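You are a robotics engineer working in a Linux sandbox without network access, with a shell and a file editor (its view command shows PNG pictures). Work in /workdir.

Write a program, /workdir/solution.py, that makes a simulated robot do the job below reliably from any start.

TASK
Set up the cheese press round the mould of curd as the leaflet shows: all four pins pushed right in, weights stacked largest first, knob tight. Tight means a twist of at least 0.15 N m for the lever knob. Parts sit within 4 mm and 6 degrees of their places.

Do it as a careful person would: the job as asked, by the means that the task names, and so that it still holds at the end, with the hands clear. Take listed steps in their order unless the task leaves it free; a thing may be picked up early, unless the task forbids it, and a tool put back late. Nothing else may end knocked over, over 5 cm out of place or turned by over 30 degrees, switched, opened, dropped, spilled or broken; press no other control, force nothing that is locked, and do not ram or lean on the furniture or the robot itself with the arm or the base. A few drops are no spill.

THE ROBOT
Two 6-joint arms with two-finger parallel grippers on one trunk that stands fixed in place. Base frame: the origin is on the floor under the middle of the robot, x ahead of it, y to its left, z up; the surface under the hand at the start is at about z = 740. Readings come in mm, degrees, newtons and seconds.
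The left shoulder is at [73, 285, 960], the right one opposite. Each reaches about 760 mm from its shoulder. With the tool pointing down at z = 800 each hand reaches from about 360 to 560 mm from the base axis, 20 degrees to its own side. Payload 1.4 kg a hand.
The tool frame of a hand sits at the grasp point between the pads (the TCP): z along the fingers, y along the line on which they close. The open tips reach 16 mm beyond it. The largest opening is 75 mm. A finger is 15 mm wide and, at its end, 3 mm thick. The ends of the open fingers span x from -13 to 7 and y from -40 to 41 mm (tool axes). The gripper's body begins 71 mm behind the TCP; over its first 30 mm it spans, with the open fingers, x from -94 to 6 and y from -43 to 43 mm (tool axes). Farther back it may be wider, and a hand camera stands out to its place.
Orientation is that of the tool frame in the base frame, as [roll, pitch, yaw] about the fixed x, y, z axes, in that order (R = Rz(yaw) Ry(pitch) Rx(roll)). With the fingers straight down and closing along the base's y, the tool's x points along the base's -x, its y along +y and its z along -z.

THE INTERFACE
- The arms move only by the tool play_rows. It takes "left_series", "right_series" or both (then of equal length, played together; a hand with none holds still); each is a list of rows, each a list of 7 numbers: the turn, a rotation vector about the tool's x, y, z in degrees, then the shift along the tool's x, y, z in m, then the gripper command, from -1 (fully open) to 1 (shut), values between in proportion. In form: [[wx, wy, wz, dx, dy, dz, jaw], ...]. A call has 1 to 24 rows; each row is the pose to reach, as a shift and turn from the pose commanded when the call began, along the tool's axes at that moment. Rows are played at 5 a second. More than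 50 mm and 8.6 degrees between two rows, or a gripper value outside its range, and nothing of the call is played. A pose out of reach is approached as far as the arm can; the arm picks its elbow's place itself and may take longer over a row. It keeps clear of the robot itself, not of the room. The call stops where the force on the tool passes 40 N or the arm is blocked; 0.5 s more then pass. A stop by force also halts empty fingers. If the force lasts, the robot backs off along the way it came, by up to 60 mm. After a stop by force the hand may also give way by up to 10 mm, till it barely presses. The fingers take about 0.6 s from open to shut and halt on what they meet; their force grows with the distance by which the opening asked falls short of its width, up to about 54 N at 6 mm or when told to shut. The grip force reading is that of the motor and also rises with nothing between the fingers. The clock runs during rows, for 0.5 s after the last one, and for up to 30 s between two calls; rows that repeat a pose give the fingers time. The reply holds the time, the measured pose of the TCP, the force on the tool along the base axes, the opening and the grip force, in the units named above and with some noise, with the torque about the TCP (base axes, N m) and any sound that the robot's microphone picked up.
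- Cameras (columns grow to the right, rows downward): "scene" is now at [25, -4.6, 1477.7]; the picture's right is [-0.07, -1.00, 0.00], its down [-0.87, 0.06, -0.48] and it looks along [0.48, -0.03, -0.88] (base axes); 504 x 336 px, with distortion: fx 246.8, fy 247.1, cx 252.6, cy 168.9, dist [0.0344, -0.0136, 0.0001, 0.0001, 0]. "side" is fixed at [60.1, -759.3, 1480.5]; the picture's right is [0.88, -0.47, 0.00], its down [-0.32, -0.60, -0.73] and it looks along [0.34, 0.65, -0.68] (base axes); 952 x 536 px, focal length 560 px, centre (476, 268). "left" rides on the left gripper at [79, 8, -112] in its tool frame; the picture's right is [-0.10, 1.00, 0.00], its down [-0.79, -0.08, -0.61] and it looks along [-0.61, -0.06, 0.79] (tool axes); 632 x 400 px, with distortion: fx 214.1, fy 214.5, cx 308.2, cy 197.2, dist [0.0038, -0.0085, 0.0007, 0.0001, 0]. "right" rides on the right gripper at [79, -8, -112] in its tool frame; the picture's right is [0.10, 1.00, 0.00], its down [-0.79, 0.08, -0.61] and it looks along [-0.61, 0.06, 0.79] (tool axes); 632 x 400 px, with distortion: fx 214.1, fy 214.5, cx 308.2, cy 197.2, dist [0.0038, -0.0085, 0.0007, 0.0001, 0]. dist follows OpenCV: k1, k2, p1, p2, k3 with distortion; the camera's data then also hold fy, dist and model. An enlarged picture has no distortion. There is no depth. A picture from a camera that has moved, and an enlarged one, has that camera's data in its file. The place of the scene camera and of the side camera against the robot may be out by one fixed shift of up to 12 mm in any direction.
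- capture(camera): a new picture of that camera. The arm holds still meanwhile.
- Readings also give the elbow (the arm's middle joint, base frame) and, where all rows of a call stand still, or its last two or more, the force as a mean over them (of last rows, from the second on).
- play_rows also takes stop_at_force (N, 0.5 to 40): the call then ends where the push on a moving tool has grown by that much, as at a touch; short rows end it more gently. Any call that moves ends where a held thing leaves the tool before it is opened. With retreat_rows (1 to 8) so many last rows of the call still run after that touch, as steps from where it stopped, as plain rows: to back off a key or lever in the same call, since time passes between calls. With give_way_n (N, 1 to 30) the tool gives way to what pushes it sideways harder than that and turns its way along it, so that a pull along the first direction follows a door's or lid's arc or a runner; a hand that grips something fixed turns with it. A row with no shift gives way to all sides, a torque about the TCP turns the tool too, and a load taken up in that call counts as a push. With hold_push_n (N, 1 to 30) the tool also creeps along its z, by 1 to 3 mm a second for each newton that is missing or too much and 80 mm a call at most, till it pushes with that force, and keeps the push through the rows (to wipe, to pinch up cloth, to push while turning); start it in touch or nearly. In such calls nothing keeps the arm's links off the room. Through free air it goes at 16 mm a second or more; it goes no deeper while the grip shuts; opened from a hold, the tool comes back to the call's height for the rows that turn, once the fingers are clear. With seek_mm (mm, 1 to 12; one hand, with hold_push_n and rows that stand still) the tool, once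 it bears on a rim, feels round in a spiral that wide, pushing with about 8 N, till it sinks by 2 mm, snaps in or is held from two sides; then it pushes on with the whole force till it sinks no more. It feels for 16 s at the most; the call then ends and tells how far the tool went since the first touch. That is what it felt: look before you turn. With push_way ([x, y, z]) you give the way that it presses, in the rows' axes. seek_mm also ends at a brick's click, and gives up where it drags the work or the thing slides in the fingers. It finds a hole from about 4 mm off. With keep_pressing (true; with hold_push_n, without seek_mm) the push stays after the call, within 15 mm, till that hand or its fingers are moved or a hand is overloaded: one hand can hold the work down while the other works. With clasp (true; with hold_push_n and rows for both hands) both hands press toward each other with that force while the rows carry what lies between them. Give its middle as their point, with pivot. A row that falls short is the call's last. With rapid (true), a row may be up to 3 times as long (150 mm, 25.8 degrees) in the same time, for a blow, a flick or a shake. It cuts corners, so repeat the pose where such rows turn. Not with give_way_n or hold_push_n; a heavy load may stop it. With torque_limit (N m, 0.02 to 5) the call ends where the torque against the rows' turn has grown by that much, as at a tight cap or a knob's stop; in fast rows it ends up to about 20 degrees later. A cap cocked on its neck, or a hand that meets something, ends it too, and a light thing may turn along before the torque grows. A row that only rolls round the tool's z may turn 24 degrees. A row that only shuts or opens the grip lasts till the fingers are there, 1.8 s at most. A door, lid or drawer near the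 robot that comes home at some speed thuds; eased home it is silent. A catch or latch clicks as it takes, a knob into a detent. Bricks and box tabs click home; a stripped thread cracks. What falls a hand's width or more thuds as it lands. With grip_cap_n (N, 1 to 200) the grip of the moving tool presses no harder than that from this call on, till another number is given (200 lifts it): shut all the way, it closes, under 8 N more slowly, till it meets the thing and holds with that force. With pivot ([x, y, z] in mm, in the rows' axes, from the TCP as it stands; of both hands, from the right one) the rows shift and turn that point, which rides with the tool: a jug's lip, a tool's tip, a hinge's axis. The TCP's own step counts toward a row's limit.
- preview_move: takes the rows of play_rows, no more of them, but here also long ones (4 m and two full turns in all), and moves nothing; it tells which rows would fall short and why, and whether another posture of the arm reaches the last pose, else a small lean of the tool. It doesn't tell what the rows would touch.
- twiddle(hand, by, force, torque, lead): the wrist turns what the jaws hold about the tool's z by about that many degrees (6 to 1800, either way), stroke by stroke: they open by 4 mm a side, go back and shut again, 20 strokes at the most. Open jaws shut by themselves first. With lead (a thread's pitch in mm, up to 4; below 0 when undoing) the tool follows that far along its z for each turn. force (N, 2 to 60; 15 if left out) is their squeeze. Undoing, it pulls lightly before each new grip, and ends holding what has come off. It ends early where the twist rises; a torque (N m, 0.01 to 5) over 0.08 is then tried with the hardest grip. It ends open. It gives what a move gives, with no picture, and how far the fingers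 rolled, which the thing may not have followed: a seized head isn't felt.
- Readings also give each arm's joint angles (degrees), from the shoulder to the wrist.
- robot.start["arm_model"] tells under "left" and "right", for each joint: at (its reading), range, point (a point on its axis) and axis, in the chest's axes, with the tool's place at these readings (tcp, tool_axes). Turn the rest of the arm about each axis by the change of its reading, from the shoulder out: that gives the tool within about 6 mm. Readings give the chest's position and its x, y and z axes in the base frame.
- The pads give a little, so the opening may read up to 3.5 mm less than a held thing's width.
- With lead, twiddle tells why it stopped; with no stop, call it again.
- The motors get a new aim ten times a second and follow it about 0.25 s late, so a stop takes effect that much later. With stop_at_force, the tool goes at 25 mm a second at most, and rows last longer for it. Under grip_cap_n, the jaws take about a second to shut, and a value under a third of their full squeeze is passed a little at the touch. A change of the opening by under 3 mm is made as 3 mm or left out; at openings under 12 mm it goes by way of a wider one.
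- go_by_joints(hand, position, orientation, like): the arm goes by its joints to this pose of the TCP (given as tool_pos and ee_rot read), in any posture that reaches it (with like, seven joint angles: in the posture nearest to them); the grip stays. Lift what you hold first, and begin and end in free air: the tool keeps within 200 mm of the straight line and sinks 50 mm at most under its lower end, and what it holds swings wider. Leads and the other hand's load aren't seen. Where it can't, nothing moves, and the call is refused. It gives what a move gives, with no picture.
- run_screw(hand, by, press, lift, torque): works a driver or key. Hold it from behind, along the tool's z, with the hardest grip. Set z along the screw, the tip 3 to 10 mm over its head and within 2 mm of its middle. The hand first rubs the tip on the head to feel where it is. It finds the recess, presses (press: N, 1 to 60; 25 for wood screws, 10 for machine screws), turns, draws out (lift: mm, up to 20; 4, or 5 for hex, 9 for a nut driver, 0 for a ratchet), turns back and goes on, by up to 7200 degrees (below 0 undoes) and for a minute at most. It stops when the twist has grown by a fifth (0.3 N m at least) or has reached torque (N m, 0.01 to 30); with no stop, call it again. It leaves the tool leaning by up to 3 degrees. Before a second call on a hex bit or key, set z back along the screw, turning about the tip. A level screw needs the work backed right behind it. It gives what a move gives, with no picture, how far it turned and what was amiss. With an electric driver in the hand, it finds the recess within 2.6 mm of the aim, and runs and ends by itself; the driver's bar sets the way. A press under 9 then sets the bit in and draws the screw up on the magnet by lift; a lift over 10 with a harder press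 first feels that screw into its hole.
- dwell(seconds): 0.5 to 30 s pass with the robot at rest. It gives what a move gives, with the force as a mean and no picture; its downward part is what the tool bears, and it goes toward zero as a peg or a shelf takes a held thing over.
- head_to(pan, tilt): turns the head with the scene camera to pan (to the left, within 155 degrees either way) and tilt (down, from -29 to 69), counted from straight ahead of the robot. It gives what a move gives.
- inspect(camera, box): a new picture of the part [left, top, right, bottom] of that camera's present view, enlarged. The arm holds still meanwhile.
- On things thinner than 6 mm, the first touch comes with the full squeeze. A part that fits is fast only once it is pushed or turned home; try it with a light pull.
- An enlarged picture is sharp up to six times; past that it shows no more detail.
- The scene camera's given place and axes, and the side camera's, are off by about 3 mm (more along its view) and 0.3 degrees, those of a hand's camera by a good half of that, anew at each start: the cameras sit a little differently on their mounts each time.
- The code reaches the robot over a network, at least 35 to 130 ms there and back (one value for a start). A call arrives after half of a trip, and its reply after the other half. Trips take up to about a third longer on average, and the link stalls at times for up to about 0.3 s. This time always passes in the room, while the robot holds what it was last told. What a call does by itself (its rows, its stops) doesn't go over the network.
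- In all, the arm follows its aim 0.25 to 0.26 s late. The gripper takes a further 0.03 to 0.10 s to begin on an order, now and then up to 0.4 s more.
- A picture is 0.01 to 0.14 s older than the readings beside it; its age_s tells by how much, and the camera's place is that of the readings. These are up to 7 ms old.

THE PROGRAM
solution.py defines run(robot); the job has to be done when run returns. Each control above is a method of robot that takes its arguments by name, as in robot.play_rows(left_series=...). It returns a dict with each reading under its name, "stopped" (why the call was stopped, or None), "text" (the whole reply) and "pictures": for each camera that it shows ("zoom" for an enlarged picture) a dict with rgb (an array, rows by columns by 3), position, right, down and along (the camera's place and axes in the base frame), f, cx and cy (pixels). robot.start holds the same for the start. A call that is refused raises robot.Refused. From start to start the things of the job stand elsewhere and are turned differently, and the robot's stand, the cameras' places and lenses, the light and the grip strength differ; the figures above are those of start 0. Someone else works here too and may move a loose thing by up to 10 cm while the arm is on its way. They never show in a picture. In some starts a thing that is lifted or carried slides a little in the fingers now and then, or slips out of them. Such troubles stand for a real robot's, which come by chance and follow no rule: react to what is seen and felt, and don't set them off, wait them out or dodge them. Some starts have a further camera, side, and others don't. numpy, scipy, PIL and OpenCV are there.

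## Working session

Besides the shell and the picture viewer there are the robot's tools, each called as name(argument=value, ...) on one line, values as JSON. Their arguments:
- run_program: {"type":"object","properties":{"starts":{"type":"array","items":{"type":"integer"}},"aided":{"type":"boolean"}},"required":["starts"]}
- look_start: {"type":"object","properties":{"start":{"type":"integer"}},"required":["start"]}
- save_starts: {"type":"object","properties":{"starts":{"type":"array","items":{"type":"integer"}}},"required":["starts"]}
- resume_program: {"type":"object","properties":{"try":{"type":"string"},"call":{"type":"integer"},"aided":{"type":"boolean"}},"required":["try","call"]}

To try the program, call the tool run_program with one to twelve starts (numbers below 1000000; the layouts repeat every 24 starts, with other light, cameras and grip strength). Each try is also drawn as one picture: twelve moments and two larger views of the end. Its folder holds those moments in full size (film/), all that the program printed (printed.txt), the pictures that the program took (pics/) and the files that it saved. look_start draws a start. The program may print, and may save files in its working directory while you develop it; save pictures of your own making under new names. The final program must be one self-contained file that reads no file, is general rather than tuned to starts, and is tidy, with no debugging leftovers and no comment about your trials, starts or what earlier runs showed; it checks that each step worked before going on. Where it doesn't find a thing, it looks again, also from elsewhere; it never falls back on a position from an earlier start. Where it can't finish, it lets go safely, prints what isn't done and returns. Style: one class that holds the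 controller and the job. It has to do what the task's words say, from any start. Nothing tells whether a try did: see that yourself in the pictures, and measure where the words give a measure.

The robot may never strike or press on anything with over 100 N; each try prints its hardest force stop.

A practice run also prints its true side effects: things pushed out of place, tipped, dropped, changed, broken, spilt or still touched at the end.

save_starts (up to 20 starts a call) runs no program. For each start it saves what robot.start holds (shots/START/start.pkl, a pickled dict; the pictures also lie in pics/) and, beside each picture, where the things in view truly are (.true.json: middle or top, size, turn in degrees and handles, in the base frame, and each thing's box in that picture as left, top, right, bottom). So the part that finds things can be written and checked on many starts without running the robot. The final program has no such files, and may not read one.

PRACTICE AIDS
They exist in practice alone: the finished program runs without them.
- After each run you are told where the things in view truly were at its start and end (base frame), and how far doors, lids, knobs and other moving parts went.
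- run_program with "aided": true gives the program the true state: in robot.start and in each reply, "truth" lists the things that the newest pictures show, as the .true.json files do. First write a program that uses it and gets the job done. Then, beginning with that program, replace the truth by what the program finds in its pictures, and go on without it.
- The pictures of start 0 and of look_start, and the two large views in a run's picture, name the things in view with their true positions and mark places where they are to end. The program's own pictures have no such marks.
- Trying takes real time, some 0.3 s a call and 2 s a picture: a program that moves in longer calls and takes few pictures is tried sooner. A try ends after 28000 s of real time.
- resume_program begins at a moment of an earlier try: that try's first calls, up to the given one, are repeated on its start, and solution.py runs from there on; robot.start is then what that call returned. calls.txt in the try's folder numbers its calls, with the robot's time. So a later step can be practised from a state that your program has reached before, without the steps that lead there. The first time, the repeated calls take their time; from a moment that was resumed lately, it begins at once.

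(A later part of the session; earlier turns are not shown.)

```bash
cd /workdir && cat src/d_arm.py src/e_plan.py
```

```text
# ----------------------------------------------------------------------------------------------- arms
# An arm's angles here: bearing, upper arm from upright, elbow, wrist pitch, wrist yaw, and roll.

STIFFNESS = np.radians([80, 80, 80, 10, 10, 10])  # N m for each degree that a joint is off its command
FRICTION = np.array([0.35, 1.3, 1.1, 1.05, 0.72, 0.6])  # how far a command must lead for the joint to move
PLAY = np.array([0.2, 0.17, 0.08, 0.08, 0.09, 0.07])  # how far a link trails its motor


def make_arm(name, model, chest):
    """An arm's dimensions and joint limits, from the robot's own model of it."""
    point, axis = np.array(model["point"]) + chest, np.array(model["axis"])
    tool = pose(np.array(model["tcp"]) + chest, Rotation.from_matrix(np.transpose(model["tool_axes"])).as_matrix())
    wrist = point[6] + axis[6] * ((point[5] - point[6]) @ axis[6])
    arm = Record(name=name, side=1 if name == "left" else -1, base=np.r_[point[0, :2], point[1, 2]],
                 links=np.r_[np.hypot(*(point[1] - point[0])[:2]),
                             np.linalg.norm(np.diff([point[1], point[3], point[4], wrist], axis=0), axis=1)],
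                 tip=-carry(inverse(tool), wrist) * [1, 0, 1])
    ranges = np.array(model["range"])
    pitches = ranges[[1, 3, 4]] + (angles_for(arm, tool)[1:4] - np.array(model["at"])[[1, 3, 4]])[:, None]
    arm.limits = np.vstack([[-120, 120], pitches, ranges[5:] - ranges[5:].mean(1, keepdims=True)])
    arm.limits[2, 0] = 12.0
    arm.faults = belief(np.r_[np.zeros(12), 0.07, 0.3, 0.3, np.zeros(6)],
                        np.r_[np.full(6, 0.2), 0.6, 1.0, 1.5, 1.3, 1.5, 1.2, 0.07, 0.35, 0.5, 5, 5, 2, 2, 2, 2])
    arm.drag = belief(np.r_[np.zeros(6), FRICTION, 0], np.r_[np.full(6, 0.4), 0.25 * FRICTION, 0])  # sag, friction, kg
    return arm


def angles_for(arm, tools):
    """The joint angles that give tool poses; not numbers where a pose is too far off."""
    tools = np.asarray(tools)
    wrist = tools[..., :3, 3] - tools[..., :3, :3] @ arm.tip - arm.base
    swing = np.arctan2(wrist[..., 1], wrist[..., 0])
    out = np.stack([np.cos(swing), np.sin(swing), 0 * swing], -1)
    across, ahead = np.cross(Z, out), tools[..., :3, 2]
    pitch = np.arctan2((ahead * out).sum(-1), ahead[..., 2]) % (2 * np.pi)
    yaw = np.arcsin(np.clip((ahead * across).sum(-1), -1, 1))
    under = out * np.cos(pitch)[..., None] - Z * np.sin(pitch)[..., None]
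    roll = np.arctan2(-(under * tools[..., :3, 1]).sum(-1), (under * tools[..., :3, 0]).sum(-1))
    offset, upper, fore, link = arm.links
    far = np.hypot(wrist[..., 0], wrist[..., 1]) - offset - link * np.sin(pitch)
    high = wrist[..., 2] - link * np.cos(pitch)
    cosine = (far ** 2 + high ** 2 - upper ** 2 - fore ** 2) / (2 * upper * fore)
    elbow = np.arccos(np.where(np.abs(cosine) <= 1, cosine, np.nan))
    lean = np.arctan2(far, high) - np.arctan2(fore * np.sin(elbow), upper + fore * np.cos(elbow))
    return np.degrees(np.stack([swing, lean, elbow, pitch - lean - elbow, yaw, roll], -1))


def chain(arm, angles):
    """The tool poses at joint angles, with a point on each joint's axis and that axis."""
    q = np.radians(angles)[..., None]
    out = np.cos(q[..., 0, :]) * X + np.sin(q[..., 0, :]) * Y
    across, points = np.cross(Z, out), [arm.base + 0 * out, arm.base + arm.links[0] * out]
    for k in (1, 2, 3):
        pitch = q[..., 1:k + 1, :].sum(-2)
        link = np.sin(pitch) * out + np.cos(pitch) * Z
        points.append(points[-1] + arm.links[k] * link)
    under = np.cross(across, link)
    ahead = np.cos(q[..., 4, :]) * link + np.sin(q[..., 4, :]) * across
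    x_axis = np.cos(q[..., 5, :]) * under + np.sin(q[..., 5, :]) * np.cross(ahead, under)
    tools = np.zeros(out.shape[:-1] + (4, 4))
    tools[..., :3, :3] = np.stack([x_axis, np.cross(ahead, x_axis), ahead], -1)
    tools[..., :3, 3], tools[..., 3, 3] = points[-1] + tools[..., :3, :3] @ arm.tip, 1
    return tools, np.stack([*points, points[-1]], -2), np.stack([Z + 0 * out, across, across, across, -under, ahead], -2)


def tool_at(arm, angles):
    return chain(arm, angles)[0]


def joint_rates(arm, angles):
    """The tool's turn and shift for a degree of each joint (6 by 6)."""
    tools, points, axes = chain(arm, angles)
    return np.concatenate([axes, np.radians(np.cross(axes, tools[..., None, :3, 3] - points))], -1).swapaxes(-1, -2)


def torques(arm, angles, force, point):
    """The joint torques (N m) that balance a force at a point of the tool."""
    tools, points, axes = chain(arm, angles)
    levers = np.cross(axes, (tools[..., :3, :] @ np.r_[point, 1])[..., None, :] - points)
    return (levers * np.asarray(force)[..., None, :]).sum(-1) / 1000


def fault_rates(arm, angles, mass, centre):
    """How far the joints truly stand from their readings for a unit of each fault (6 by 21).

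    The faults: offsets that hold near the present posture, lasting offsets, the give of three joints under
    load, and shifts of the base and of the tool.
    """
    tools, points, axes = chain(arm, angles)
    load = torques(arm, angles, -9.81 * Z * mass, centre) - [0, 6.5, 4.5, 0.5, 0, 0]
    for joint, weight in ((2, 12.0), (3, 5.0), (4, 14.0)):
        lever = np.cross(axes[..., :joint, :], points[..., joint:joint + 1, :] - points[..., :joint, :])
        load[..., :joint] -= lever[..., 2] * weight / 1000
    shifts = np.linalg.inv(joint_rates(arm, angles))[..., 3:]
    same = np.broadcast_to(np.eye(6), shifts.shape[:-1] + (6,))
    return np.concatenate([same, same, (same * load[..., None])[..., 1:4], shifts, shifts @ tools[..., :3, :3]], -1)


def belief(mean, spread):
    return Record(mean=np.array(mean, float), cov=np.diag(np.square(spread, dtype=float)))


def loosen(state, spread, first=0):
    span = np.arange(first, first + len(spread))
    state.cov[span, span] += np.square(spread)


def leeway(arm, angles):
    """How far the joint that is nearest to a limit is from it."""
    return np.nan_to_num(np.minimum(angles - arm.limits[:, 0], arm.limits[:, 1] - angles), nan=-99).min(-1)


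def aim(position, heading, tilt):
    """A tool pose with its jaws level, its fingers tilted from straight down toward the heading."""
    return pose(position, turn(Z * heading) @ turn(-Y * tilt) @ np.diag([-1.0, 1.0, -1.0]))


# ------------------------------------------------------------------------------------------- planning

PAD = np.array([1.0, 0.0, 12.0])  # the point of the tool that is put on the line where the pads meet a part
HOVER, KNOB_OPENING = 55.0, 54.0
ROUND = ("pan", "mould", "follower", "plunger", "knob", *WEIGHTS)
PIN_ALONG_Y = turn(Z * 90)


def hand_spheres(arm, opening):
    """Spheres (centre and radius) that cover a hand, its wrist and its camera, with more room the farther back."""
    rows = [(x, y, -86, 18) for x in (-77, -55, -33, -11) for y in (-26, 0, 26)]
    rows += [(-44, 0, -125, 33), (-44, 0, -166, 38), (87, 8 * arm.side, -122, 20)]
    rows += [(x, x * arm.side / 11, -120, 8) for x in (0, 20, 40, 60)]
    for z in (14.7, 11.5, 8, 4, 0, -5, -11, -18, -27, -38, -50, -62):
        low, radius = np.interp(z, FINGER[:, 0], FINGER[:, 1]), np.interp(z, FINGER[:, 0], FINGER[:, 2]) / 2
        rows += [(x, side * (opening / 2 + radius), z, radius)
                 for x in np.linspace(low + radius, 6 - radius, 4) for side in (-1, 1)]
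    rows = np.array(rows, float)
    rows[:, 3] += 0.04 * (16 - rows[:, 2])
    return rows


def part_spheres(form, place):
    """Points that outline a part at a pose, as spheres without size."""
    points = np.vstack(form.edges[:, :3])
    _, first = np.unique(np.round(points / max(form.radius / 8, 6)), axis=0, return_index=True)
    return np.c_[carry(place, points[first]), np.zeros(len(first))]


def gaps_between(things, centres, radii, reach=30.0):
    """The least gap between each set of spheres and the things, up to reach."""
    points, radii = centres.reshape(-1, 3).T.copy(), np.broadcast_to(radii, centres.shape[:-1]).ravel()
    gaps, low, high = np.full(len(radii), reach), points.min(1), points.max(1)
    for thing in things:
        form, middle, back = thing.form, carry(thing.pose, thing.form.centre), inverse(thing.pose)
        if np.linalg.norm(middle - np.clip(middle, low, high)) < form.radius + radii.max() + reach:
            local = back[:3, :3] @ points + back[:3, 3:]
            outside = np.maximum(form.low[:, None] - local, local - form.high[:, None]).max(0)
            near = np.flatnonzero(outside - radii < gaps)
            if len(near):
                gaps[near] = np.minimum(gaps[near], distance(form, local[:, near].T) - radii[near])
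    return gaps.reshape(centres.shape[:-1]).min(-1)


def room_for(arm, angles, spheres, things):
    """The least gap that an arm keeps from the things, the table and its own upper arm, at each set of angles."""
    tools, joints, axes = chain(arm, angles)
    centres = tools[:, :3, :3] @ spheres[:, :3].T + tools[:, :3, 3:]
    upper, offsets = joints[:, 2] - joints[:, 1], centres - joints[:, 1, :, None]
    along = np.clip(upper[:, None] @ offsets / arm.links[1] ** 2, 0, 1)
    own = (np.linalg.norm(offsets - along * upper[..., None], axis=1) - spheres[:, 3] - 50).min(1)
    forearm = [joints[:, 2] + share * (joints[:, 3] - joints[:, 2]) for share in (0.4, 0.7, 1.0)]
    centres = np.concatenate([centres, np.stack([*forearm, joints[:, 4] + 55 * axes[:, 4]], 2)], 2).swapaxes(1, 2)
    radii = np.r_[spheres[:, 3], 50, 50, 50, 46]
    return np.min([own, (centres[..., 2] - TABLE - radii).min(1), gaps_between(things, centres, radii)], 0)


def strain(arm, angles):
    """A cost for postures near joint limits, a straight elbow or a folded wrist; endless beyond them."""
    spare, angles = leeway(arm, angles), np.nan_to_num(angles)
    return np.where(spare < 5, np.inf, 8 / np.maximum(spare - 3, 1) + (np.maximum(55 - angles[..., 2], 0) / 22) ** 2
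                    + (angles[..., 4] / 55) ** 4)


def rate(arm, tools, ways, lengths, openings, things):
    """The cost of each tool pose for a hand that backs straight away from it, against its way, by the lengths."""
    spheres = np.unique(np.vstack([hand_spheres(arm, opening) for opening in np.atleast_1d(openings)]), axis=0)
    tools = np.repeat(tools[:, None], len(lengths), 1)
    tools[..., :3, 3] -= np.reshape(ways, (-1, 1, 3)) * np.array(lengths, float)[:, None]
    angles = angles_for(arm, tools)
    cost = strain(arm, angles).max(1)
    for k in range(len(lengths)):
        fine = np.flatnonzero(cost < np.inf)
        if len(fine):
            _, first, same = np.unique(angles[fine, k].round(1), axis=0, return_index=True, return_inverse=True)
            room = room_for(arm, angles[fine[first], k], spheres, things)[same.ravel()]
            cost[fine] += np.where(room < 1, np.inf, (2.0 if k else 1.0) / np.maximum(room, 1))
    return cost


def hold_at(low, heading, tilt):
    """The tool pose that puts the pads over a point, with the fingertips just down to its height."""
    lift = 4 * np.cos(np.radians(tilt)) + 5 * abs(np.sin(np.radians(tilt)))
    return aim(np.add(low, lift * Z), heading, tilt) @ pose(-PAD)


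def grasps_of(part):
    """The ways to take a part as it lies: tool poses in its axes, with the widths, the opening and their costs."""
    kind, around, tilts = part.kind, range(0, 360, 15), range(-20, 51, 5)
    if kind in ("pan", "mould"):
        radius, heights = (56.5, (8, 11)) if kind == "pan" else (40.5, (50,))
        spots = [(turn(Z * heading) @ Y * radius * side + Z * height, heading, 3, (height - heights[0]) / 4)
                 for heading in around for side in (-1, 1) for height in heights]
        opening = 30
    elif kind in ("bar", "lever"):
        width, tilts = 50 if kind == "bar" else 16, range(-45, 51, 5)
        spots = [((x, 0, height), heading, width, abs(x) / 25 + height / 8)
                 for x in (-30, -15, 0, 15, 30) for heading in (0, 180) for height in (4, 8)]
        opening = width + 22
    elif kind == "frame":
        spots = [((x, 0, height), heading, 42 if heading % 180 == 0 else 24, (x < 0) * 3 + (heading % 180 == 0))
                 for x in POSTS for height in (85, 115) for heading in (90, 270, 0, 180)]
        spots += [((x, 0, 190), heading, 30, (x < 0) * 3 + 1.5) for x in POSTS for heading in (0, 180)]
        opening, tilts = 70, range(0, 81, 10)
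    elif kind == "pin":
        head = carry(part.pose, (-31.5, 0, 0))
        spots, opening = [(np.r_[head[:2], TABLE + 2.5], bearing(part.pose[:, 0]) + k, 16, 0) for k in (0, 180)], 32
    else:
        width, height = dict(follower=(34, 24), plunger=(20, 55), knob=(30.5, 15)).get(kind) or (2 * WEIGHTS[kind], 2.5)
        around = range(0, 360, 60) if kind == "knob" else around
        spots, opening = [((0, 0, height), heading, width, 0) for heading in around], min(width + 22, 75)
    rows = [(hold_at(low, heading, tilt), width, cost + (0 if kind == "frame" else ((tilt - 20) / 35) ** 2))
            for low, heading, width, cost in spots for tilt in tilts]
    tools, widths, costs = map(np.array, zip(*rows))
    return Record(tools=inverse(part.pose) @ tools if kind == "pin" else tools, widths=widths, costs=costs,
                  opening=opening)


def seat(goals, way=-Z, depth=0.0):
    """A place for a part: the poses that will do, the way in, and how far before its end the part meets a rim."""
    return Record(goals=np.array(goals), way=np.array(way, float), depth=depth)


def alike(kind, place):
    """The poses of a part that look the same as this one."""
    period = 15 if kind in ROUND else 180 if kind == "bar" else 360
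    return [place @ upright((0, 0, 0), yaw) for yaw in range(0, 360, period)]


def leg_costs(arm, grasps, target, things, openings, wanted=True):
    """For each grasp, the least cost of coming to a seat with it and leaving, and the goal that gives it."""
    costs = np.full((len(target.goals), len(grasps.tools)), np.inf)
    wanted = np.broadcast_to(wanted, costs.shape)
    if wanted.any():
        lengths = (0, target.depth / 2 + 10, target.depth + 25)
        costs[wanted] = rate(arm, (target.goals[:, None] @ grasps.tools)[wanted], target.way, lengths, openings, things)
    return costs.min(0), costs.argmin(0)


def pick_costs(arm, part, grasps, things):
    return grasps.costs + leg_costs(arm, grasps, seat([part.pose], depth=HOVER - 25), [*things, part], grasps.opening)[0]


def best_carry(arms, part, target, things):
    """The cheapest arm and grasp that take a part from where it lies to a seat, or None."""
    grasps, best = grasps_of(part), None
    for arm in arms:
        picks = pick_costs(arm, part, grasps, things)
        places, goals = leg_costs(arm, grasps, target, things, grasps.widths[0] + np.array([0, 12]), picks < np.inf)
        k = (picks + places).argmin()
        if picks[k] + places[k] < (best.cost if best else np.inf):
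            best = Record(arm=arm, cost=picks[k] + places[k], grasp=grasps.tools[k], way=-Z, width=grasps.widths[k],
                          opening=grasps.opening, goal=target.goals[goals[k]], seated=False)
    return best


def copy_at(thing, place):
    return Record(**{**vars(thing), "pose": place})


def surroundings(part, point):
    """Points that span what a close look at a point of a part should show."""
    return carry(part.pose, point) + 0.75 * min(part.form.radius, 40) * np.vstack([np.eye(3), -np.eye(3)])


def free_spots(part, things, on_table):
    """Poses in which a part can lie on the table with room about it."""
    yaws = [0] if part.kind in ROUND else range(-90, 90 if part.kind == "bar" else 270, 30)
    spots = np.array([resting(part.kind, (x, y), yaw)
                      for x in range(240, 620, 30) for y in range(-690, 700, 30) for yaw in yaws])
    points = np.einsum("nij,mj->nmi", spots[:, :3, :3], part_spheres(part.form, pose())[:, :3]) + spots[:, None, :3, 3]
    fine = on_table(points).all(1)
    return spots[fine][gaps_between(things, points[fine], 0.0, 40.0) > 32]


def best_relay(arms, part, target, things, spots, later=None):
    """The cheapest carry to a spot from which the part can go on to its seat, among the things as they are later."""
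    laid, later = copy_at(part, resting(part.kind, (0, 0), 0)), later or things
    first, second = grasps_of(part), grasps_of(laid)
    there, onward = np.full((2, len(spots)), np.inf)
    for arm in arms:
        seats = leg_costs(arm, second, target, later, second.widths[0] + np.array([0, 12]))[0] if target else 0
        for total, grasps, costs in ((there, first, pick_costs(arm, part, first, things)),
                                     (onward, second, second.costs + seats)):
            for k in np.flatnonzero(costs < costs.min() + 2.5):
                np.minimum(total, costs[k] + strain(arm, angles_for(arm, spots @ grasps.tools[k])), out=total)
    guess = there + onward + np.linalg.norm(spots[:, :3, 3] - part.pose[:3, 3], axis=1) / 500
    best = None
    for _ in range(25):
        k = guess.argmin()
        if guess[k] >= (best.cost - 1.0 if best else np.inf):
            break
        plan = best_carry(arms, part, seat(alike(part.kind, spots[k])), things)
        rest = plan and best_carry(arms, copy_at(part, spots[k]), target or seat([spots[k]]), later)
        if rest and plan.cost + rest.cost < (best.cost if best else np.inf):
            best, plan.cost = plan, plan.cost + rest.cost
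        guess += 0.6 * (np.linalg.norm(spots[:, :3, 3] - spots[k, :3, 3], axis=1) < 50)
        guess[k] = np.inf
    return best


def frame_ways(start, stand):
    """Lists of poses that take the frame to its stand: it is shifted first if it has to be turned round."""
    yaw = bearing(start[:, 0])
    change, shift = wrap(bearing(stand[:, 0]) - yaw), stand[:3, 3] - start[:3, 3]
    shares = np.linspace(0, 1, int(np.linalg.norm(shift) / 20) + 2)
    if abs(change) < 45:
        return [np.array([upright(start[:3, 3] + share * shift, yaw + share * change) for share in shares])]
    return [np.array([upright(start[:3, 3] + share * shift, yaw) for share in shares]
                     + [upright(stand[:3, 3], yaw + angle) for angle in np.linspace(0, total, int(abs(total) / 8) + 2)[1:]])
            for total in (change, change - 360 * np.sign(change)) if abs(total) < 215]


def frame_gaps(places, thing):
    """How near the frame's base comes to a thing at each of its places."""
    base = np.array([(x, y, 8) for x in np.linspace(-160, 160, 17) for y in np.linspace(-75, 75, 9)])
    return gaps_between([thing], np.einsum("nij,mj->nmi", places[:, :3, :3], base) + places[:, None, :3, 3], 0.0, 40.0)


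def best_stand(arms, frame, things):
    """Where the frame should stand for the hands to reach all of it, at little cost in clearing the way."""
    stands = np.array([frame.pose] + [upright((x, y, TABLE), yaw) for x in range(385, 480, 15)
                                      for y in range(-120, 280, 15) for yaw in range(-120, -59, 10)])
    needs = [[aim((AXIS, 0, 255), heading, tilt) for heading in (0, 180) for tilt in (28, 35, 42)]] * 3
    needs += [[aim((x, -95, z + 5), 90, tilt) for tilt in (32, 42)] for x, z in HOLES]
    needs += [[aim((120, 0, 305), heading, tilt) for heading in range(0, 181, 30) for tilt in (25, 35)]] * 2
    cost = sum(np.min([strain(arm, angles_for(arm, stands[:, None] @ tools)).min(1) for arm in arms], 0) for tools in needs)
    cost += np.r_[0, 2 + np.linalg.norm(stands[1:, :3, 3] - frame.pose[:3, 3], axis=1) / 200]
    cost += np.abs(wrap(np.degrees(np.arctan2(stands[:, 1, 0], stands[:, 0, 0])) + 90)) / 40
    best = Record(cost=np.inf)
    for k in np.argsort(cost):
        if cost[k] >= best.cost:
            break
        way = np.vstack(frame_ways(frame.pose, stands[k]))
        gaps = [(thing, frame_gaps(way, thing)) for thing in things]
        blocking = [thing for thing, gap in gaps if gap.min() < min(18, gap[0] - 1) or gap[-1] < min(28, gap[0] - 1)]
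        total = cost[k] + sum(50 if thing.kind in ("rack", "pin", "leaflet", "robot") else 1.2 for thing in blocking)
        if total < best.cost:
            best = Record(cost=total, pose=stands[k], way=way, blocking=blocking)
    return best


def best_haul(arms, frame, stand, things):
    """The arm and grasp that take the frame farthest toward its stand, with the poses that it goes through."""
    grasps, best = grasps_of(frame), None
    picks = frame.pose @ grasps.tools
    for arm, way in itertools.product(arms, frame_ways(frame.pose, stand)):
        costs = grasps.costs + rate(arm, picks, picks[:, :3, 2], (0, 20, HOVER + 20), grasps.opening, [*things, frame])
        for k in np.flatnonzero(costs < np.inf):
            tools = way @ grasps.tools[k]
            along = rate(arm, tools, tools[:, :3, 2], (0, HOVER), grasps.opening, things)
            angles = angles_for(arm, tools)
            along[leeway(arm, angles - [0, 4, 3, 11, 0, 0]) < 2] = np.inf
            along = np.maximum.accumulate(along)
            left = len(way) - 1 - np.arange(len(way))
            total = costs[k] + along + 4 * (left > 0) + 0.5 * left
            total[:min(3, len(way) - 1)] = np.inf
            if total.min() < (best.cost if best else np.inf):
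                best = Record(arm=arm, cost=total.min(), grasp=grasps.tools[k], way=picks[k, :3, 2], width=grasps.widths[k],
                              opening=grasps.opening, places=way[:total.argmin() + 1], seated=False)
    return best


def best_stroke(arms, knob, things):
    """The arm and the tool poses, in the knob's place, of the longest stroke that turns it clockwise."""
    best = Record(gain=0)
    for arm, tilt in itertools.product(arms, range(20, 41, 5)):
        tools = np.array([hold_at(Z * 15, heading, tilt) for heading in range(180, -180, -8)])
        costs = rate(arm, pose(knob.pose[:3, 3]) @ tools, -Z, (0, -7, 30), KNOB_OPENING, things)
        for first, count in itertools.product(range(len(tools)), range(6, 20)):
            gain = count - 1.5 * costs[first:first + count].max() if first + count <= len(tools) else 0
            if gain > best.gain:
                best = Record(gain=gain, arm=arm, tools=tools[first:first + count])
    return best if best.gain else None


def seat_of(name, parts):
    """Where the leaflet puts a part."""
    frame, lever = parts["frame"].pose, parts["lever"].pose
    if name.startswith("pin"):
        x, z = HOLES[int(name[3:])]
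        face = -25 if z < 170 else -15
        return seat([frame @ pose((x, face + 21.5, z), PIN_ALONG_Y)], frame[:3, 1], 71.5 + face)
    if name in WEIGHTS or name == "knob":
        height = THREAD_START if name == "knob" else LEVER_HEIGHT + 12 * list(WEIGHTS).index(name)
        return seat(alike(name, lever @ pose((SPINDLE, 0, height))), -lever[:3, 2], 82 - height)
    parent, offset, depth = dict(
        pan=("frame", (AXIS, 0, BASE_TOP), 6.4), mould=("pan", (0, 0, 4), 5), follower=("mould", (0, 0, 40), 30),
        bar=("frame", (AXIS, 0, SHOULDER), POST_TOP - SHOULDER), plunger=("frame", (AXIS, 0, 106), 46),
        lever=("frame", (POSTS[0] - PIVOT, 0, 179.5), POST_TOP - 179.5))[name]
    return seat(alike(name, parts[parent].pose @ pose(offset)), -Z, depth)


def resting(kind, position, yaw):
    """The pose in which a part is laid on the table."""
    place = upright((*position[:2], TABLE), yaw)
    return place @ pose(Z * 6.4, turn(Y * 4.3)) if kind == "pin" else place


def line(arm, start, end, step=12.0):
    """Joint angles that take the tool straight from one pose to another."""
    length, angle = apart(start, end)
    count = int(max(length / step, angle * 3 / step)) + 1
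    return angles_for(arm, np.array([between(start, end, k / count) for k in range(1, count + 1)]))


def marks(arm, angles):
    """Three points that ride with the tool and tell how far it moves."""
    return tool_at(arm, angles)[..., :3, :] @ np.array([(0, 0, 0, 1), (0, 0, -250, 1), (200, 0, 0, 1)]).T


def spread_out(arm, corners, step):
    """Joint angles along straight lines through corners, with the tool moving by about step from one to the next."""
    dense = np.vstack([np.linspace(a, b, 30, endpoint=False) for a, b in zip(corners, corners[1:])] + [corners[-1]])
    gone = np.r_[0, np.cumsum(np.linalg.norm(np.diff(marks(arm, dense), axis=0), axis=1).max(1) + 1e-6)]
    stops = np.linspace(0, gone[-1], int(gone[-1] / step) + 2)
    return np.array([np.interp(stops, gone, column) for column in dense.T]).T


def route(arm, start, goal, spheres, things, level=None):
    """Corners of a free way between two postures, or None; level is a direction of the tool to keep upward."""
    ends = np.array([start, goal])
    tight = room_for(arm, ends, spheres, things)

    def crowding(angles):
        away = np.linalg.norm(marks(arm, angles)[:, None] - marks(arm, ends), axis=2).max(2)
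        room, wanted = room_for(arm, angles, spheres, things), (tight - 1.5 + 0.15 * away).min(1)
        tipped = level is not None and tool_at(arm, angles)[:, 2, :3] @ level < np.cos(np.radians(15))
        return np.where((room < np.minimum(wanted, 10)) | tipped, np.inf, np.maximum(np.minimum(wanted, 24) - room, 0))

    def crowding_along(a, b):
        return crowding(spread_out(arm, [a, b], 22)).max()

    if crowding_along(start, goal) < 2:
        return ends
    rng, count = np.random.default_rng(0), 400
    tools = tool_at(arm, start + np.clip(rng.uniform(-0.4, 1.4, (count, 1)), 0, 1) * (goal - start))
    rise = rng.uniform(0, 1, (count, 1)) ** 1.5 * np.maximum(1150 - tools[:, 2:3, 3], 80)
    inward = (arm.base - tools[:, :3, 3]) * (1, 1, 0) * rng.uniform(-0.1, 0.45, (count, 1)) * np.minimum(rise / 80, 1)
    back = tools[:, :3, 2] * np.maximum(rng.uniform(-200, 130, (count, 1)), 0)
    tools[:, :3, 3] += rise * (Z + rng.normal(size=(count, 3)) * (0.2, 0.2, 0)) + inward - back
    nodes = angles_for(arm, tools) + rng.normal(size=(count, 6)) * rise / 50 * (level is None)
    above = [shifted(end, height * Z) for end in tool_at(arm, ends) for height in (50, 110, 180)]
    nodes = np.vstack([angles_for(arm, above), nodes])
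    nodes = nodes[leeway(arm, nodes) > 3]
    nodes = np.vstack([ends, nodes[crowding(nodes) < 1][:90]]) if len(nodes) else ends
    lengths = np.linalg.norm((nodes[:, None] - nodes) * (2, 2, 2, 1, 1, 0.5), axis=2)
    costs, tried, best, least = 5 + lengths + lengths ** 2 / 30, set(), None, np.inf
    while len(tried) < 500:
        (_, bound, *_), before = dijkstra(costs, indices=0, return_predecessors=True)
        if bound * (1.1 + len(tried) / 100) >= least:
            break
        way = [1]
        while way[0] > 0:
            way.insert(0, before[way[0]])
        for i, j in {(min(pair), max(pair)) for pair in zip(way, way[1:])} - tried:
            costs[i, j] = costs[j, i] = costs[i, j] + 15 * crowding_along(nodes[i], nodes[j])
            tried.add((i, j))
        if costs[way[:-1], way[1:]].sum() < least:
            best, least = way, costs[way[:-1], way[1:]].sum()
    if best is None:
        return None
    for corner in best[1:-1]:
        k = best.index(corner)
        if crowding_along(nodes[best[k - 1]], nodes[best[k + 1]]) < 2:
            best.remove(corner)
    return nodes[best]
```

```bash
cd /workdir && cat src/f_search.py src/g_control.py
```

```text
# ------------------------------------------------------------------------------------------ searching

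WORK_AREA, CELL = np.array([(130, -830), (900, 830)]), 3.0


def in_view(view, points, margin=0):
    pixels, depth = project(view, points)
    return (depth > 20) & (pixels > margin).all(-1) & (pixels < view.size - 1 - margin).all(-1)


def within(lines, points, margin):
    return (points[..., :2] @ lines[:, :2].T + lines[:, 2]).max(-1) < -margin


def grid(area, height):
    xs, ys = np.meshgrid(*[np.arange(low, high, CELL) for low, high in area.T], indexing="ij")
    return np.stack([xs, ys, 0 * xs + TABLE + height], -1)


def colour_shares(view):
    """For each pixel, how well it goes with each colour."""
    if not hasattr(view, "shares"):
        features = np.log(cv2.GaussianBlur(view.rgb, (0, 0), 0.7) + 10) @ FEATURES.T.astype(np.float32)
        points = grid(np.array([(250, -600), (650, 600)]), 0)[::4, ::4]
        columns, rows = project(view, points[in_view(view, points)])[0].astype(int).T
        samples = features[rows, columns]
        blue = samples[(samples[:, 1] < -0.1) & (samples[:, 0] > 3.2)]
        features -= np.median(blue, 0) if len(blue) > 50 else (3.76, -0.26, 0)
        view.shares = []
        for mean in np.array(list(COLOURS.values()), np.float32):
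            spread = np.float32([0.27, 0.075, 0.03]) + np.abs(mean) * np.float32([0, 0.12, 0.2])
            seen, hue = features / spread, mean[1:] / spread[1:]
            depth = np.clip(seen[..., 1:] @ hue / (hue @ hue + 1e-6), 0.9, 1.6 if abs(mean[2]) > 0.3 else 1.15)
            miss = (seen[..., 0] - mean[0] / spread[0]) ** 2 + ((seen[..., 1:] - depth[..., None] * hue) ** 2).sum(-1)
            share = np.exp(-0.25 * miss)
            view.shares.append(share ** 2 / (share + view.shares[0] + 1e-3) if view.shares else share)
    return view.shares


def covered(view, things):
    """The pixels that the things take up."""
    mask = np.zeros(view.size[::-1], np.uint8)
    for thing in things:
        for piece in thing.form.pieces:
            corners = piece.corners if piece.planes is not None else carry(piece.frame, [
                (piece.radius * np.cos(a), piece.radius * np.sin(a), z) for a in np.arange(16) * np.pi / 8 for z in piece.span])
            pixels, depth = project(view, carry(thing.pose, corners))
            if depth.min() > 5:
                cv2.fillConvexPoly(mask, cv2.convexHull(pixels.round().astype(np.int32)), 1)
    return cv2.dilate(mask, np.ones((3, 3))) > 0


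def plan_view(views, masks, area, height, colour):
    """A colour's share over a level plane; later views go over earlier ones, and hidden places count little."""
    points, unknown = grid(area, height), 0.6 if colour == COLOUR["table"] else 0.1
    result = np.full(points.shape[:2], unknown / 2, np.float32)
    for view, mask in zip(views, masks):
        shares = np.where(mask, np.float32(unknown), colour_shares(view)[colour])
        found = cv2.remap(shares, project(view, points)[0].astype(np.float32), None, cv2.INTER_LINEAR)
        result = np.where(in_view(view, points), found, result)
    return result


def template(form, lie):
    """Points over a shape as it lies and round it: their places, the shape's height there, colours and weights."""
    spacing = np.clip(form.radius / 16, 2.5, 12)
    xs = np.arange(-2 * form.radius - 14, 2 * form.radius + 14, spacing)
    points = np.stack(np.meshgrid(xs, xs, 0), -1).reshape(-1, 3)
    rays = unit(points - Z * 7500)
    reach, colours = cast([Record(form=form, pose=lie)], Z * (TABLE + 7500), rays)
    inside = reach < 1e4
    away, nearest = distance_transform_edt(~inside.reshape(len(xs), -1), spacing, return_indices=True)
    heights = (7500 + reach * rays[:, 2])[(nearest[0] * len(xs) + nearest[1]).ravel()]
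    points[:, 2] = np.where(heights > 100, heights.round(-2), (heights / 6).round() * 6)
    rows = []
    for chosen, weight in ((inside, 0.6), ((away > 3) & (away < 6 + spacing), 0.4)):
        chosen = np.random.default_rng(0).permutation(np.flatnonzero(chosen))[:60]
        rows.append(np.c_[points[chosen], colours[chosen], np.full(len(chosen), weight / len(chosen))])
    return np.vstack(rows)


def likely_places(views, form, lie, yaws, known, table, area, count):
    """The poses at which a shape goes best with the pictures' colours, with their scores."""
    rows, masks, layers = template(form, lie), [covered(view, known) for view in views], {}
    pad = int(np.hypot(rows[:, 0], rows[:, 1]).max() / CELL) + 2
    size = np.array(grid(area, 0).shape[:2])
    wider = np.array([area[0] - pad * CELL, area[0] + (size + pad) * CELL])
    allowed = within(table, grid(wider, 0), -10)
    for colour in np.unique(rows[:, 3]):
        low = plan_view(views, masks, wider, 0, int(colour))
        for height in np.unique(rows[rows[:, 3] == colour, 2]):
            high = plan_view(views, masks, wider, height, int(colour))
            layers[height, colour] = np.maximum(low, high) if colour == COLOUR["table"] else np.sqrt(low * high) * allowed
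    best, turned = np.zeros(size, np.float32), np.zeros(size)
    for yaw in yaws:
        score = np.zeros(size, np.float32)
        cells = (rows[:, :3] @ turn(Z * yaw)[:2].T / CELL).round().astype(int) + pad
        for (i, j), (height, colour, weight) in zip(cells, rows[:, 2:]):
            score += np.float32(weight) * layers[height, colour][i:i + size[0], j:j + size[1]]
        turned[score > best] = yaw
        best = np.maximum(best, score)
    found = []
    for _ in range(count):
        i, j = np.unravel_index(best.argmax(), size)
        found.append((best[i, j], upright(np.r_[area[0] + CELL * np.array([i, j]), 0], turned[i, j]) @ lie))
        cv2.circle(best, (int(j), int(i)), int(max(form.radius / 8, 14) / CELL), 0, -1)
    return found


def search(views, kind, known, table, area=WORK_AREA):
    """Looks for a thing on the table among the known ones; gives its likeliest pose and how sure that is."""
    form, best = SHAPES[kind], Record(score=0, pose=None)
    yaws = [0] if kind in ROUND else range(-30, 31, 3) if kind == "leaflet" else range(0, 360, 5 if form.radius > 60 else 15)
    places = likely_places(views, form, resting(kind, (0, 0), 0), yaws, known, table, area, 5)
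    for share, place in places:
        if share < 0.75 * places[0][0] or best.score > share + 0.6:
            break
        for yaw in dict(knob=(0, 30), frame=(0, 180), lever=(0, 180)).get(kind, (0,)):
            thing = Record(form=form, pose=place @ upright((0, 0, 0), yaw))
            points = carry(thing.pose, list(itertools.product(*zip(form.low, form.high))))
            view = max(views, key=lambda v: (in_view(v, points).sum(), v.focal[0]))
            turns = 0 if kind in ROUND and kind != "knob" else min(500 / form.radius, 10)
            fit([view], [thing], [freedom([thing], thing.pose[:3, 3], (0, 0, turns), (5, 5, 0))], known, 1, (4, 2.5))
            score = share + thing.support * min(thing.seen / 15, 1)
            if score > best.score:
                best = Record(score=score, pose=thing.pose, share=share)
    return best


def table_outline(views):
    """The lines that bound the part of the table that the pictures show."""
    masks = [np.zeros(view.size[::-1], bool) for view in views]
    blue = (plan_view(views, masks, WORK_AREA, 0, COLOUR["table"]) > 0.5).astype(np.uint8)
    _, labels, stats, _ = cv2.connectedComponentsWithStats(cv2.morphologyEx(blue, cv2.MORPH_OPEN, np.ones((5, 5))))
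    large = 1 + np.flatnonzero(stats[1:, cv2.CC_STAT_AREA] > 2000)
    return ConvexHull(WORK_AREA[0] + CELL * np.argwhere(np.isin(labels, large))).equations


def strangers(views, known, table):
    """Tall obstacles over the large patches of the table that neither show its colour nor are explained."""
    points, masks = grid(WORK_AREA, 0), [covered(view, known) for view in views]
    odd = (plan_view(views, masks, WORK_AREA, 0, COLOUR["table"]) < 0.02) & within(table, points, 10)
    count, labels = cv2.connectedComponents(cv2.morphologyEx(odd.astype(np.uint8), cv2.MORPH_OPEN, np.ones((9, 9))))
    patches = [points[labels == k] for k in range(1, count) if (labels == k).sum() * CELL ** 2 > 2500]
    rims = [cv2.boxPoints(cv2.minAreaRect(patch[:, :2].astype(np.float32))).round() for patch in patches]
    return [Record(kind="stranger", pose=pose(), form=shape(
        [hull([(*corner, z) for corner in rim for z in (TABLE, TABLE + 280)])], spacing=500)) for rim in rims]


# ------------------------------------------------------------------------------------------ the robot

MASS = dict(frame=1.0, pan=0.12, mould=0.25, follower=0.05, bar=0.11, pin=0.04, plunger=0.02, lever=0.15, knob=0.03,
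            black=0.22, red=0.17, green=0.13, yellow=0.1)
MASS_CENTRE = dict(frame=(-6, 0, 33), lever=(-12, 0, 12), pin=(-14, 0, 0))
ORDER = ("pan", "mould", "follower", "bar", "pin0", "pin1", "plunger", "lever", "pin2", "pin3", *WEIGHTS, "knob")
LEADS = dict(bar=[(-85, 0, 0), (85, 0, 0)], lever=[(PIVOT, 0, 0), (PIVOT + POSTS[1] - POSTS[0], 0, 0)], pin=[(35, 0, 0)])
PECKS = np.array([0.55 * np.sqrt(k) * np.array([np.cos(2.4 * k), np.sin(2.4 * k)]) for k in range(10)])
SEATED = dict(pin=(1.0, (4, 0.4, 0.4)), knob=((1, 1, 20), (1, 1, 3)))  # how a seated part may be turned and shifted
HIDING = ("bar", "lever")  # parts that hide their seats from the hand that holds them
GATE = 3.0  # how far before the rim of its seat a part is lined up
LEAST_RUN = np.array([0.5, 0.8, 0.8, 1, 1, 1])
TIGHT = 0.27  # the twist (N m) at which the knob is left
SURE = 0.85  # the score from which a search counts as a find
UNMODELLED = ("robot", "leaflet", "stranger", "unseen")


class CheesePress:
    """The controller of the two arms, and the job."""

    def __init__(self, robot):
        self.robot, start = robot, robot.start
        self.parts, self.fixtures = {}, [Record(kind="robot", form=SHAPES["robot"], pose=pose())]
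        self.head, self.head_fault, self.table = None, pose(), None
        self.arms = [make_arm(name, start["arm_model"][name], np.array(start["chest position"]))
                     for name in ("left", "right")]
        for arm in self.arms:
            arm.command = self.read_pose(start, arm)
            arm.motor = arm.link = angles_for(arm, arm.command)
            arm.opening, arm.jaw, arm.held, arm.centre, arm.lens_shift = 75.0, -1.0, None, np.zeros(3), np.zeros(3)
            self.calibrate_lens(arm, start["pictures"][arm.name], start)

    @property
    def things(self):
        return [part for part in self.parts.values() if part.pose is not None] + self.fixtures

    def others(self, *left_out):
        return [thing for thing in self.things if not any(thing is other for other in left_out)]

    # ---- moving an arm

    @staticmethod
    def read_pose(reply, arm):
        rotation = Rotation.from_euler("xyz", reply[f"{arm.name}_ee_rot"], degrees=True)
        return pose(reply[f"{arm.name}_tool_pos"], rotation.as_matrix())

    def note(self, reply, mover=None, path=()):
        """Takes in a reply's readings; the links follow the motors through the play along the mover's path."""
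        for arm in self.arms:
            motor = angles_for(arm, self.read_pose(reply, arm))
            for angles in [*(path + motor - path[-1] if arm is mover else ()), motor]:
                arm.link = np.clip(arm.link, angles - PLAY, angles + PLAY)
            moved = np.linalg.norm(motor - arm.motor)
            kept = np.r_[np.full(6, np.exp(-moved / 30)), np.ones(15)]
            arm.faults.mean *= kept
            arm.faults.cov *= np.outer(kept, kept)
            loosen(arm.faults, 0.2 * np.sqrt(1 - kept[:6] ** 2))
            arm.motor, arm.opening = motor, reply[f"{arm.name}_opening"]
            if arm.held:
                arm.held.pose = self.tool(arm) @ arm.in_hand
        return reply

    @staticmethod
    def fault(arm, angles):
        return fault_rates(arm, angles, arm.drag.mean[12], arm.centre) @ arm.faults.mean

    def angles(self, arm):
        """Where the joints truly stand."""
        return arm.link + self.fault(arm, arm.link)

    def tool(self, arm):
        return tool_at(arm, self.angles(arm))

    def play(self, arm, commands, **limits):
        """Sends joint angles as rows, with more rows between them where a step would be too long."""
        tools, last, reply = [], arm.command, None
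        for tool in tool_at(arm, np.clip(commands, arm.limits[:, 0] + 0.8, arm.limits[:, 1] - 0.8)):
            length, angle = apart(last, tool)
            count = int(max(length / 48, angle / 8.3)) + 1
            tools += [between(last, tool, k / count) for k in range(1, count + 1)]
            last = tool
        for first in range(0, len(tools), 24):
            moves = [inverse(arm.command) @ tool for tool in tools[first:first + 24]]
            rows = [[*map(float, turn_of(move)), *map(float, move[:3, 3] / 1000), arm.jaw] for move in moves]
            reply = self.robot.play_rows(**{f"{arm.name}_series": rows}, **limits)
            arm.command = arm.command @ moves[-1]
            arm.command[:3, :3] = turn(turn_of(arm.command))
            if reply["stopped"]:
                self.note(reply)
                arm.command = self.read_pose(reply, arm)
                if "torque_limit" in limits and "torque" in reply["stopped"]:
                    break
                raise Trouble(f"the {arm.name} arm was stopped: {reply['stopped']}")
            if "out of reach" in reply["text"]:
                self.pin_down(arm, reply)
                raise Trouble(f"the {arm.name} arm fell short")
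        return reply

    def pin_down(self, arm, reply):
        """Makes the pose that an arm has got to its commanded one, after a call that ended at an unknown row."""
        arm.command = self.read_pose(reply, arm)
        try:
            reply = self.robot.go_by_joints(hand=arm.name, position=reply[f"{arm.name}_tool_pos"],
                                            orientation=reply[f"{arm.name}_ee_rot"], like=reply[f"{arm.name}_joint angles"])
        except self.robot.Refused:
            loosen(arm.drag, FRICTION)
        self.note(reply)

    def drive(self, arm, path, push=None, free=True, **limits):
        """Follows true joint angles, leading each joint by its friction, play and sag; free moves refine those.

        A push is a force, or one for each step, that the tool is to exert on top of that, with its point of the tool.
        """
        if not np.isfinite(path).all():
            raise Trouble(f"the {arm.name} arm can't reach")
        links = path - self.fault(arm, path - self.fault(arm, path))
        link, way, motors, ways = arm.link, np.zeros(6), [], []
        for goal in links:
            moving = (np.abs(goal - link) > 0.04) | ((goal - link) * way > 0)
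            link, way = np.where(moving, goal, link), np.where(moving, np.sign(goal - link), way)
            motors.append(np.where(way == 0, arm.motor, link + way * PLAY))
            ways.append(way)
        motors, ways = np.array(motors), np.array(ways)
        per_kg = torques(arm, path, 9.81 * Z, arm.centre) / STIFFNESS
        commands = motors + arm.drag.mean[:6] + ways * arm.drag.mean[6:12] + per_kg * arm.drag.mean[12]
        if push is not None:
            commands += torques(arm, path, *push) / STIFFNESS
        travel = np.linalg.norm(motors[-1] - arm.motor)
        reply = self.note(self.play(arm, [*commands, commands[-1]], **limits), arm, motors)
        loosen(arm.drag, np.r_[np.full(6, min(0.04 + 0.012 * travel, 0.35)), FRICTION * min(0.02 + 0.004 * travel, 0.12)])
        if free and way.any():
            rates = np.c_[np.eye(6), np.diag(way), per_kg[-1]][way != 0]
            miss, doubt = (motors[-1] - arm.motor)[way != 0], rates @ arm.drag.cov @ rates.T + 0.015 * np.eye(len(rates))
            gain = arm.drag.cov @ rates.T @ np.linalg.inv(doubt) * min(25 / (miss @ np.linalg.solve(doubt, miss) + 1e-6), 1)
            arm.drag.mean += gain @ miss
            arm.drag.cov -= gain @ rates @ arm.drag.cov
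            arm.drag.mean[6:12] = np.clip(arm.drag.mean[6:12], 0.3 * FRICTION, 2.5 * FRICTION)
        return reply

    def slide(self, arm, tool, step=12.0, **how):
        """Takes the tool straight to a pose, slowing down at the end."""
        path = line(arm, self.tool(arm), tool, step)
        last = path[-2] if len(path) > 1 else self.angles(arm)
        self.drive(arm, np.vstack([path[:-1], last + np.outer((0.6, 0.9, 1), path[-1] - last)]), **how)

    def run_up(self, arm, tool, way):
        """Comes to a pose along a way from a little farther back, so that friction holds each joint from a known side."""
        goal = angles_for(arm, tool)
        run = goal - angles_for(arm, shifted(tool, -14 * way))
        run = np.where(run < -0.1, -1, 1) * np.maximum(np.abs(run), LEAST_RUN)
        back = line(arm, self.tool(arm), tool_at(arm, goal - run))
        self.drive(arm, np.vstack([back, goal - np.outer((1, 0.88, 0.65, 0.42, 0.22, 0.08, 0), run)]))

    def approach(self, arm, tool, way, tolerance, points=(PAD,), tries=3):
        """Repeats the run-up till points of the tool come to their places; a miss along the way counts less."""
        for _ in range(tries):
            self.run_up(arm, tool, way)
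            misses = carry(tool, points) - carry(self.tool(arm), points)
            if np.linalg.norm(misses - 0.7 * np.outer(misses @ way, way), axis=1).max() < tolerance:
                break

    def plunge(self, arm, shift):
        """Goes on slowly from a run-up, with every joint led as it is."""
        tool = self.tool(arm)
        path = line(arm, tool, shifted(tool, shift), 1.6) - self.angles(arm)
        self.note(self.play(arm, angles_for(arm, arm.command) + np.vstack([path, path[-1]])))

    def spheres(self, arm, opening=None):
        rows = hand_spheres(arm, max(arm.opening, opening or 0))
        return np.vstack([rows, part_spheres(arm.held.form, arm.in_hand)]) if arm.held else rows

    def travel(self, arm, tool, opening=None):
        """Takes the tool to a pose along a free way, with empty jaws going to an opening meanwhile."""
        goal, spheres = angles_for(arm, tool), self.spheres(arm, opening)
        level = arm.in_hand[:3, 2] if arm.held and arm.held.kind == "mould" else None
        if leeway(arm, goal) < 1:
            raise Trouble(f"the {arm.name} arm can't reach")
        corners = route(arm, self.angles(arm), goal, spheres, self.others(arm.held), level)
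        if corners is None:
            raise Trouble(f"no free way for the {arm.name} arm")
        if opening:
            arm.jaw = 1 - opening / 37.5
        path = spread_out(arm, corners, 30 if arm.held else 38)
        path = np.vstack([path[0], path, path[-1], path[-1]])
        self.drive(arm, (path[:-2] + 2 * path[1:-1] + path[2:]) / 4)

    def rest(self, arm, rows=1, **limits):
        """Takes the lead off the joints, so that the arm stays where it is without pressing on anything."""
        self.drive(arm, np.array([self.angles(arm)] * rows), free=False, **limits)

    def set_jaws(self, arm, opening, **limits):
        arm.jaw = 1 - min(opening, 75) / 37.5
        self.rest(arm, 5, **limits)

    def park(self, arm):
        if arm.side * arm.motor[0] < 80:
            self.travel(arm, aim((60, arm.side * 560, 980), arm.side * 90, 10), 75)

    # ---- looking

    def calibrate_lens(self, arm, picture, reply):
        """Finds how far a hand's camera sits from where it is said to, from the open fingers in its picture."""
        view, tool = make_view(picture), self.read_pose(reply, arm)
        arm.lens = copy_at(view, inverse(tool) @ view.pose)
        fingers = Record(form=hand_shape(reply[f"{arm.name}_opening"] - 1.3, 1.0), pose=tool.copy())
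        fingers.form.edges = fingers.form.edges[fingers.form.edges[:, 2] > -30]
        fit([view], [fingers], [freedom([fingers], tool[:3, 3], 0, 2)], rough=1, widths=(4, 2.5))
        if fingers.support > 0.4:
            arm.lens_shift = -carry(inverse(tool), fingers.pose[:3, 3])

    def hand_view(self, arm, points=None):
        """A picture from a hand, enlarged round the points if any are given, placed where the hand truly is."""
        if points is None:
            view = make_view(self.robot.capture(camera=arm.name)["pictures"][arm.name])
        else:
            box = zoom_box(copy_at(arm.lens, self.tool(arm) @ arm.lens.pose), points, 0.25)
            view = make_view(self.robot.inspect(camera=arm.name, box=box)["pictures"]["zoom"])
        read = tool_at(arm, arm.motor)
        view.pose = self.tool(arm) @ pose(arm.lens_shift) @ inverse(read) @ view.pose
        return view

    def press_parts(self):
        return [part for part in self.parts.values() if part.mounted]

    def follow_slip(self, arm, views, hand):
        """Moves the held part in the fingers if the pictures show it clearly better elsewhere."""
        part, best = arm.held, None
        for spread in (0, 1, 3):
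            trial = copy_at(part, part.pose)
            loose = freedom([trial], carry(hand.pose, PAD), 0.7 + spread * np.array([1, 3, 1.5]),
                            0.7 + spread * np.array([2, 0.5, 2]), hand.pose[:3, :3])
            fit(views[:1], [trial], [loose], [hand, *self.others(part)], bool(spread), (4, 2.5))
            if not best or trial.support > best.support + 0.1:
                best = trial
            if best.support > 0.6:
                break
        part.pose = best.pose

    def look(self, arm, focus=None, spots=(), seated=False, width=1.0):
        """Fits the hand, what it holds and the things about it to new pictures from that hand.

        The part in focus is searched for more widely, and in all directions if it has just been seated.
        Spots, each a set of points, ask for enlarged pictures; then only the press counts beside the held part.
        """
        views = [self.hand_view(arm)] + [self.hand_view(arm, points) for points in spots]
        loosen(arm.faults, np.full(6, 0.12))
        hand = Record(form=hand_shape(arm.opening), pose=self.tool(arm))
        before, press, held = hand.pose.copy(), self.press_parts(), [arm.held] * bool(arm.held)
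        rates = joint_rates(arm, arm.link) @ fault_rates(arm, arm.link, arm.drag.mean[12], arm.centre)
        prior = rates @ arm.faults.cov @ rates.T
        modes = np.linalg.cholesky(prior)
        freedoms = [Record(members=[*views, hand, *held], centre=before[:3, 3], modes=modes)]
        loose = [thing for thing in self.others(*press, *held) if (thing is focus if spots else thing.kind not in UNMODELLED)]
        if held:
            self.follow_slip(arm, views, hand)
        if focus:
            turns, shifts = (0, 0, min(300 / focus.form.radius, 8)), (3, 3, 0)
            if seated:
                turns, shifts = SEATED.get(focus.kind, (1.5, (1.5, 1.5, 3)))
            freedoms.append(freedom(press if focus.mounted and not seated else [focus], carry(focus.pose, focus.form.centre),
                                    width * np.array(turns), width * np.array(shifts),
                                    focus.pose[:3, :3] if seated else np.eye(3)))
        rough = len(freedoms)
        freedoms += [freedom(held, carry(before, PAD), 0.5, 0.5)] * len(held)
        freedoms += [freedom([thing], thing.pose[:3, 3], (0, 0, 0.4), (0.8, 0.8, 0)) for thing in loose if thing is not focus]
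        freedoms += [freedom([part], part.pose[:3, 3], 0, (0.6, 0.6, 0)) for part in press[1:] if part is not focus]
        if press and not spots:
            freedoms.append(freedom(press, press[0].pose[:3, 3], (0, 0, 0.4), (0.8, 0.8, 0)))
        if held and spots and arm.held.kind in HIDING:
            above = self.head_view(carry(arm.held.pose, list(itertools.product((-120, 120), (-30, 30), (-70, 30)))))
            fit([above], press, [freedom([above], before[:3, 3], 0.3, 4)], [hand, *held], 1, (6, 3))
            views.insert(0, above)
            freedoms.append(freedom([above], before[:3, 3], 0.3, 4))
        posterior = modes @ fit(views, press + held + loose, freedoms, [hand, self.fixtures[0]], rough, (6, 4, 2.5))[:6, :6] @ modes.T
        gain = arm.faults.cov @ rates.T @ np.linalg.inv(prior)
        for _ in range(3):
            now = self.tool(arm)
            arm.faults.mean += gain @ np.r_[turn_of(hand.pose @ inverse(now)), (hand.pose - now)[:3, 3]]
        arm.faults.cov -= gain @ (prior - posterior) @ gain.T
        if held:
            arm.in_hand = inverse(hand.pose) @ arm.held.pose
        return views, [hand]
```

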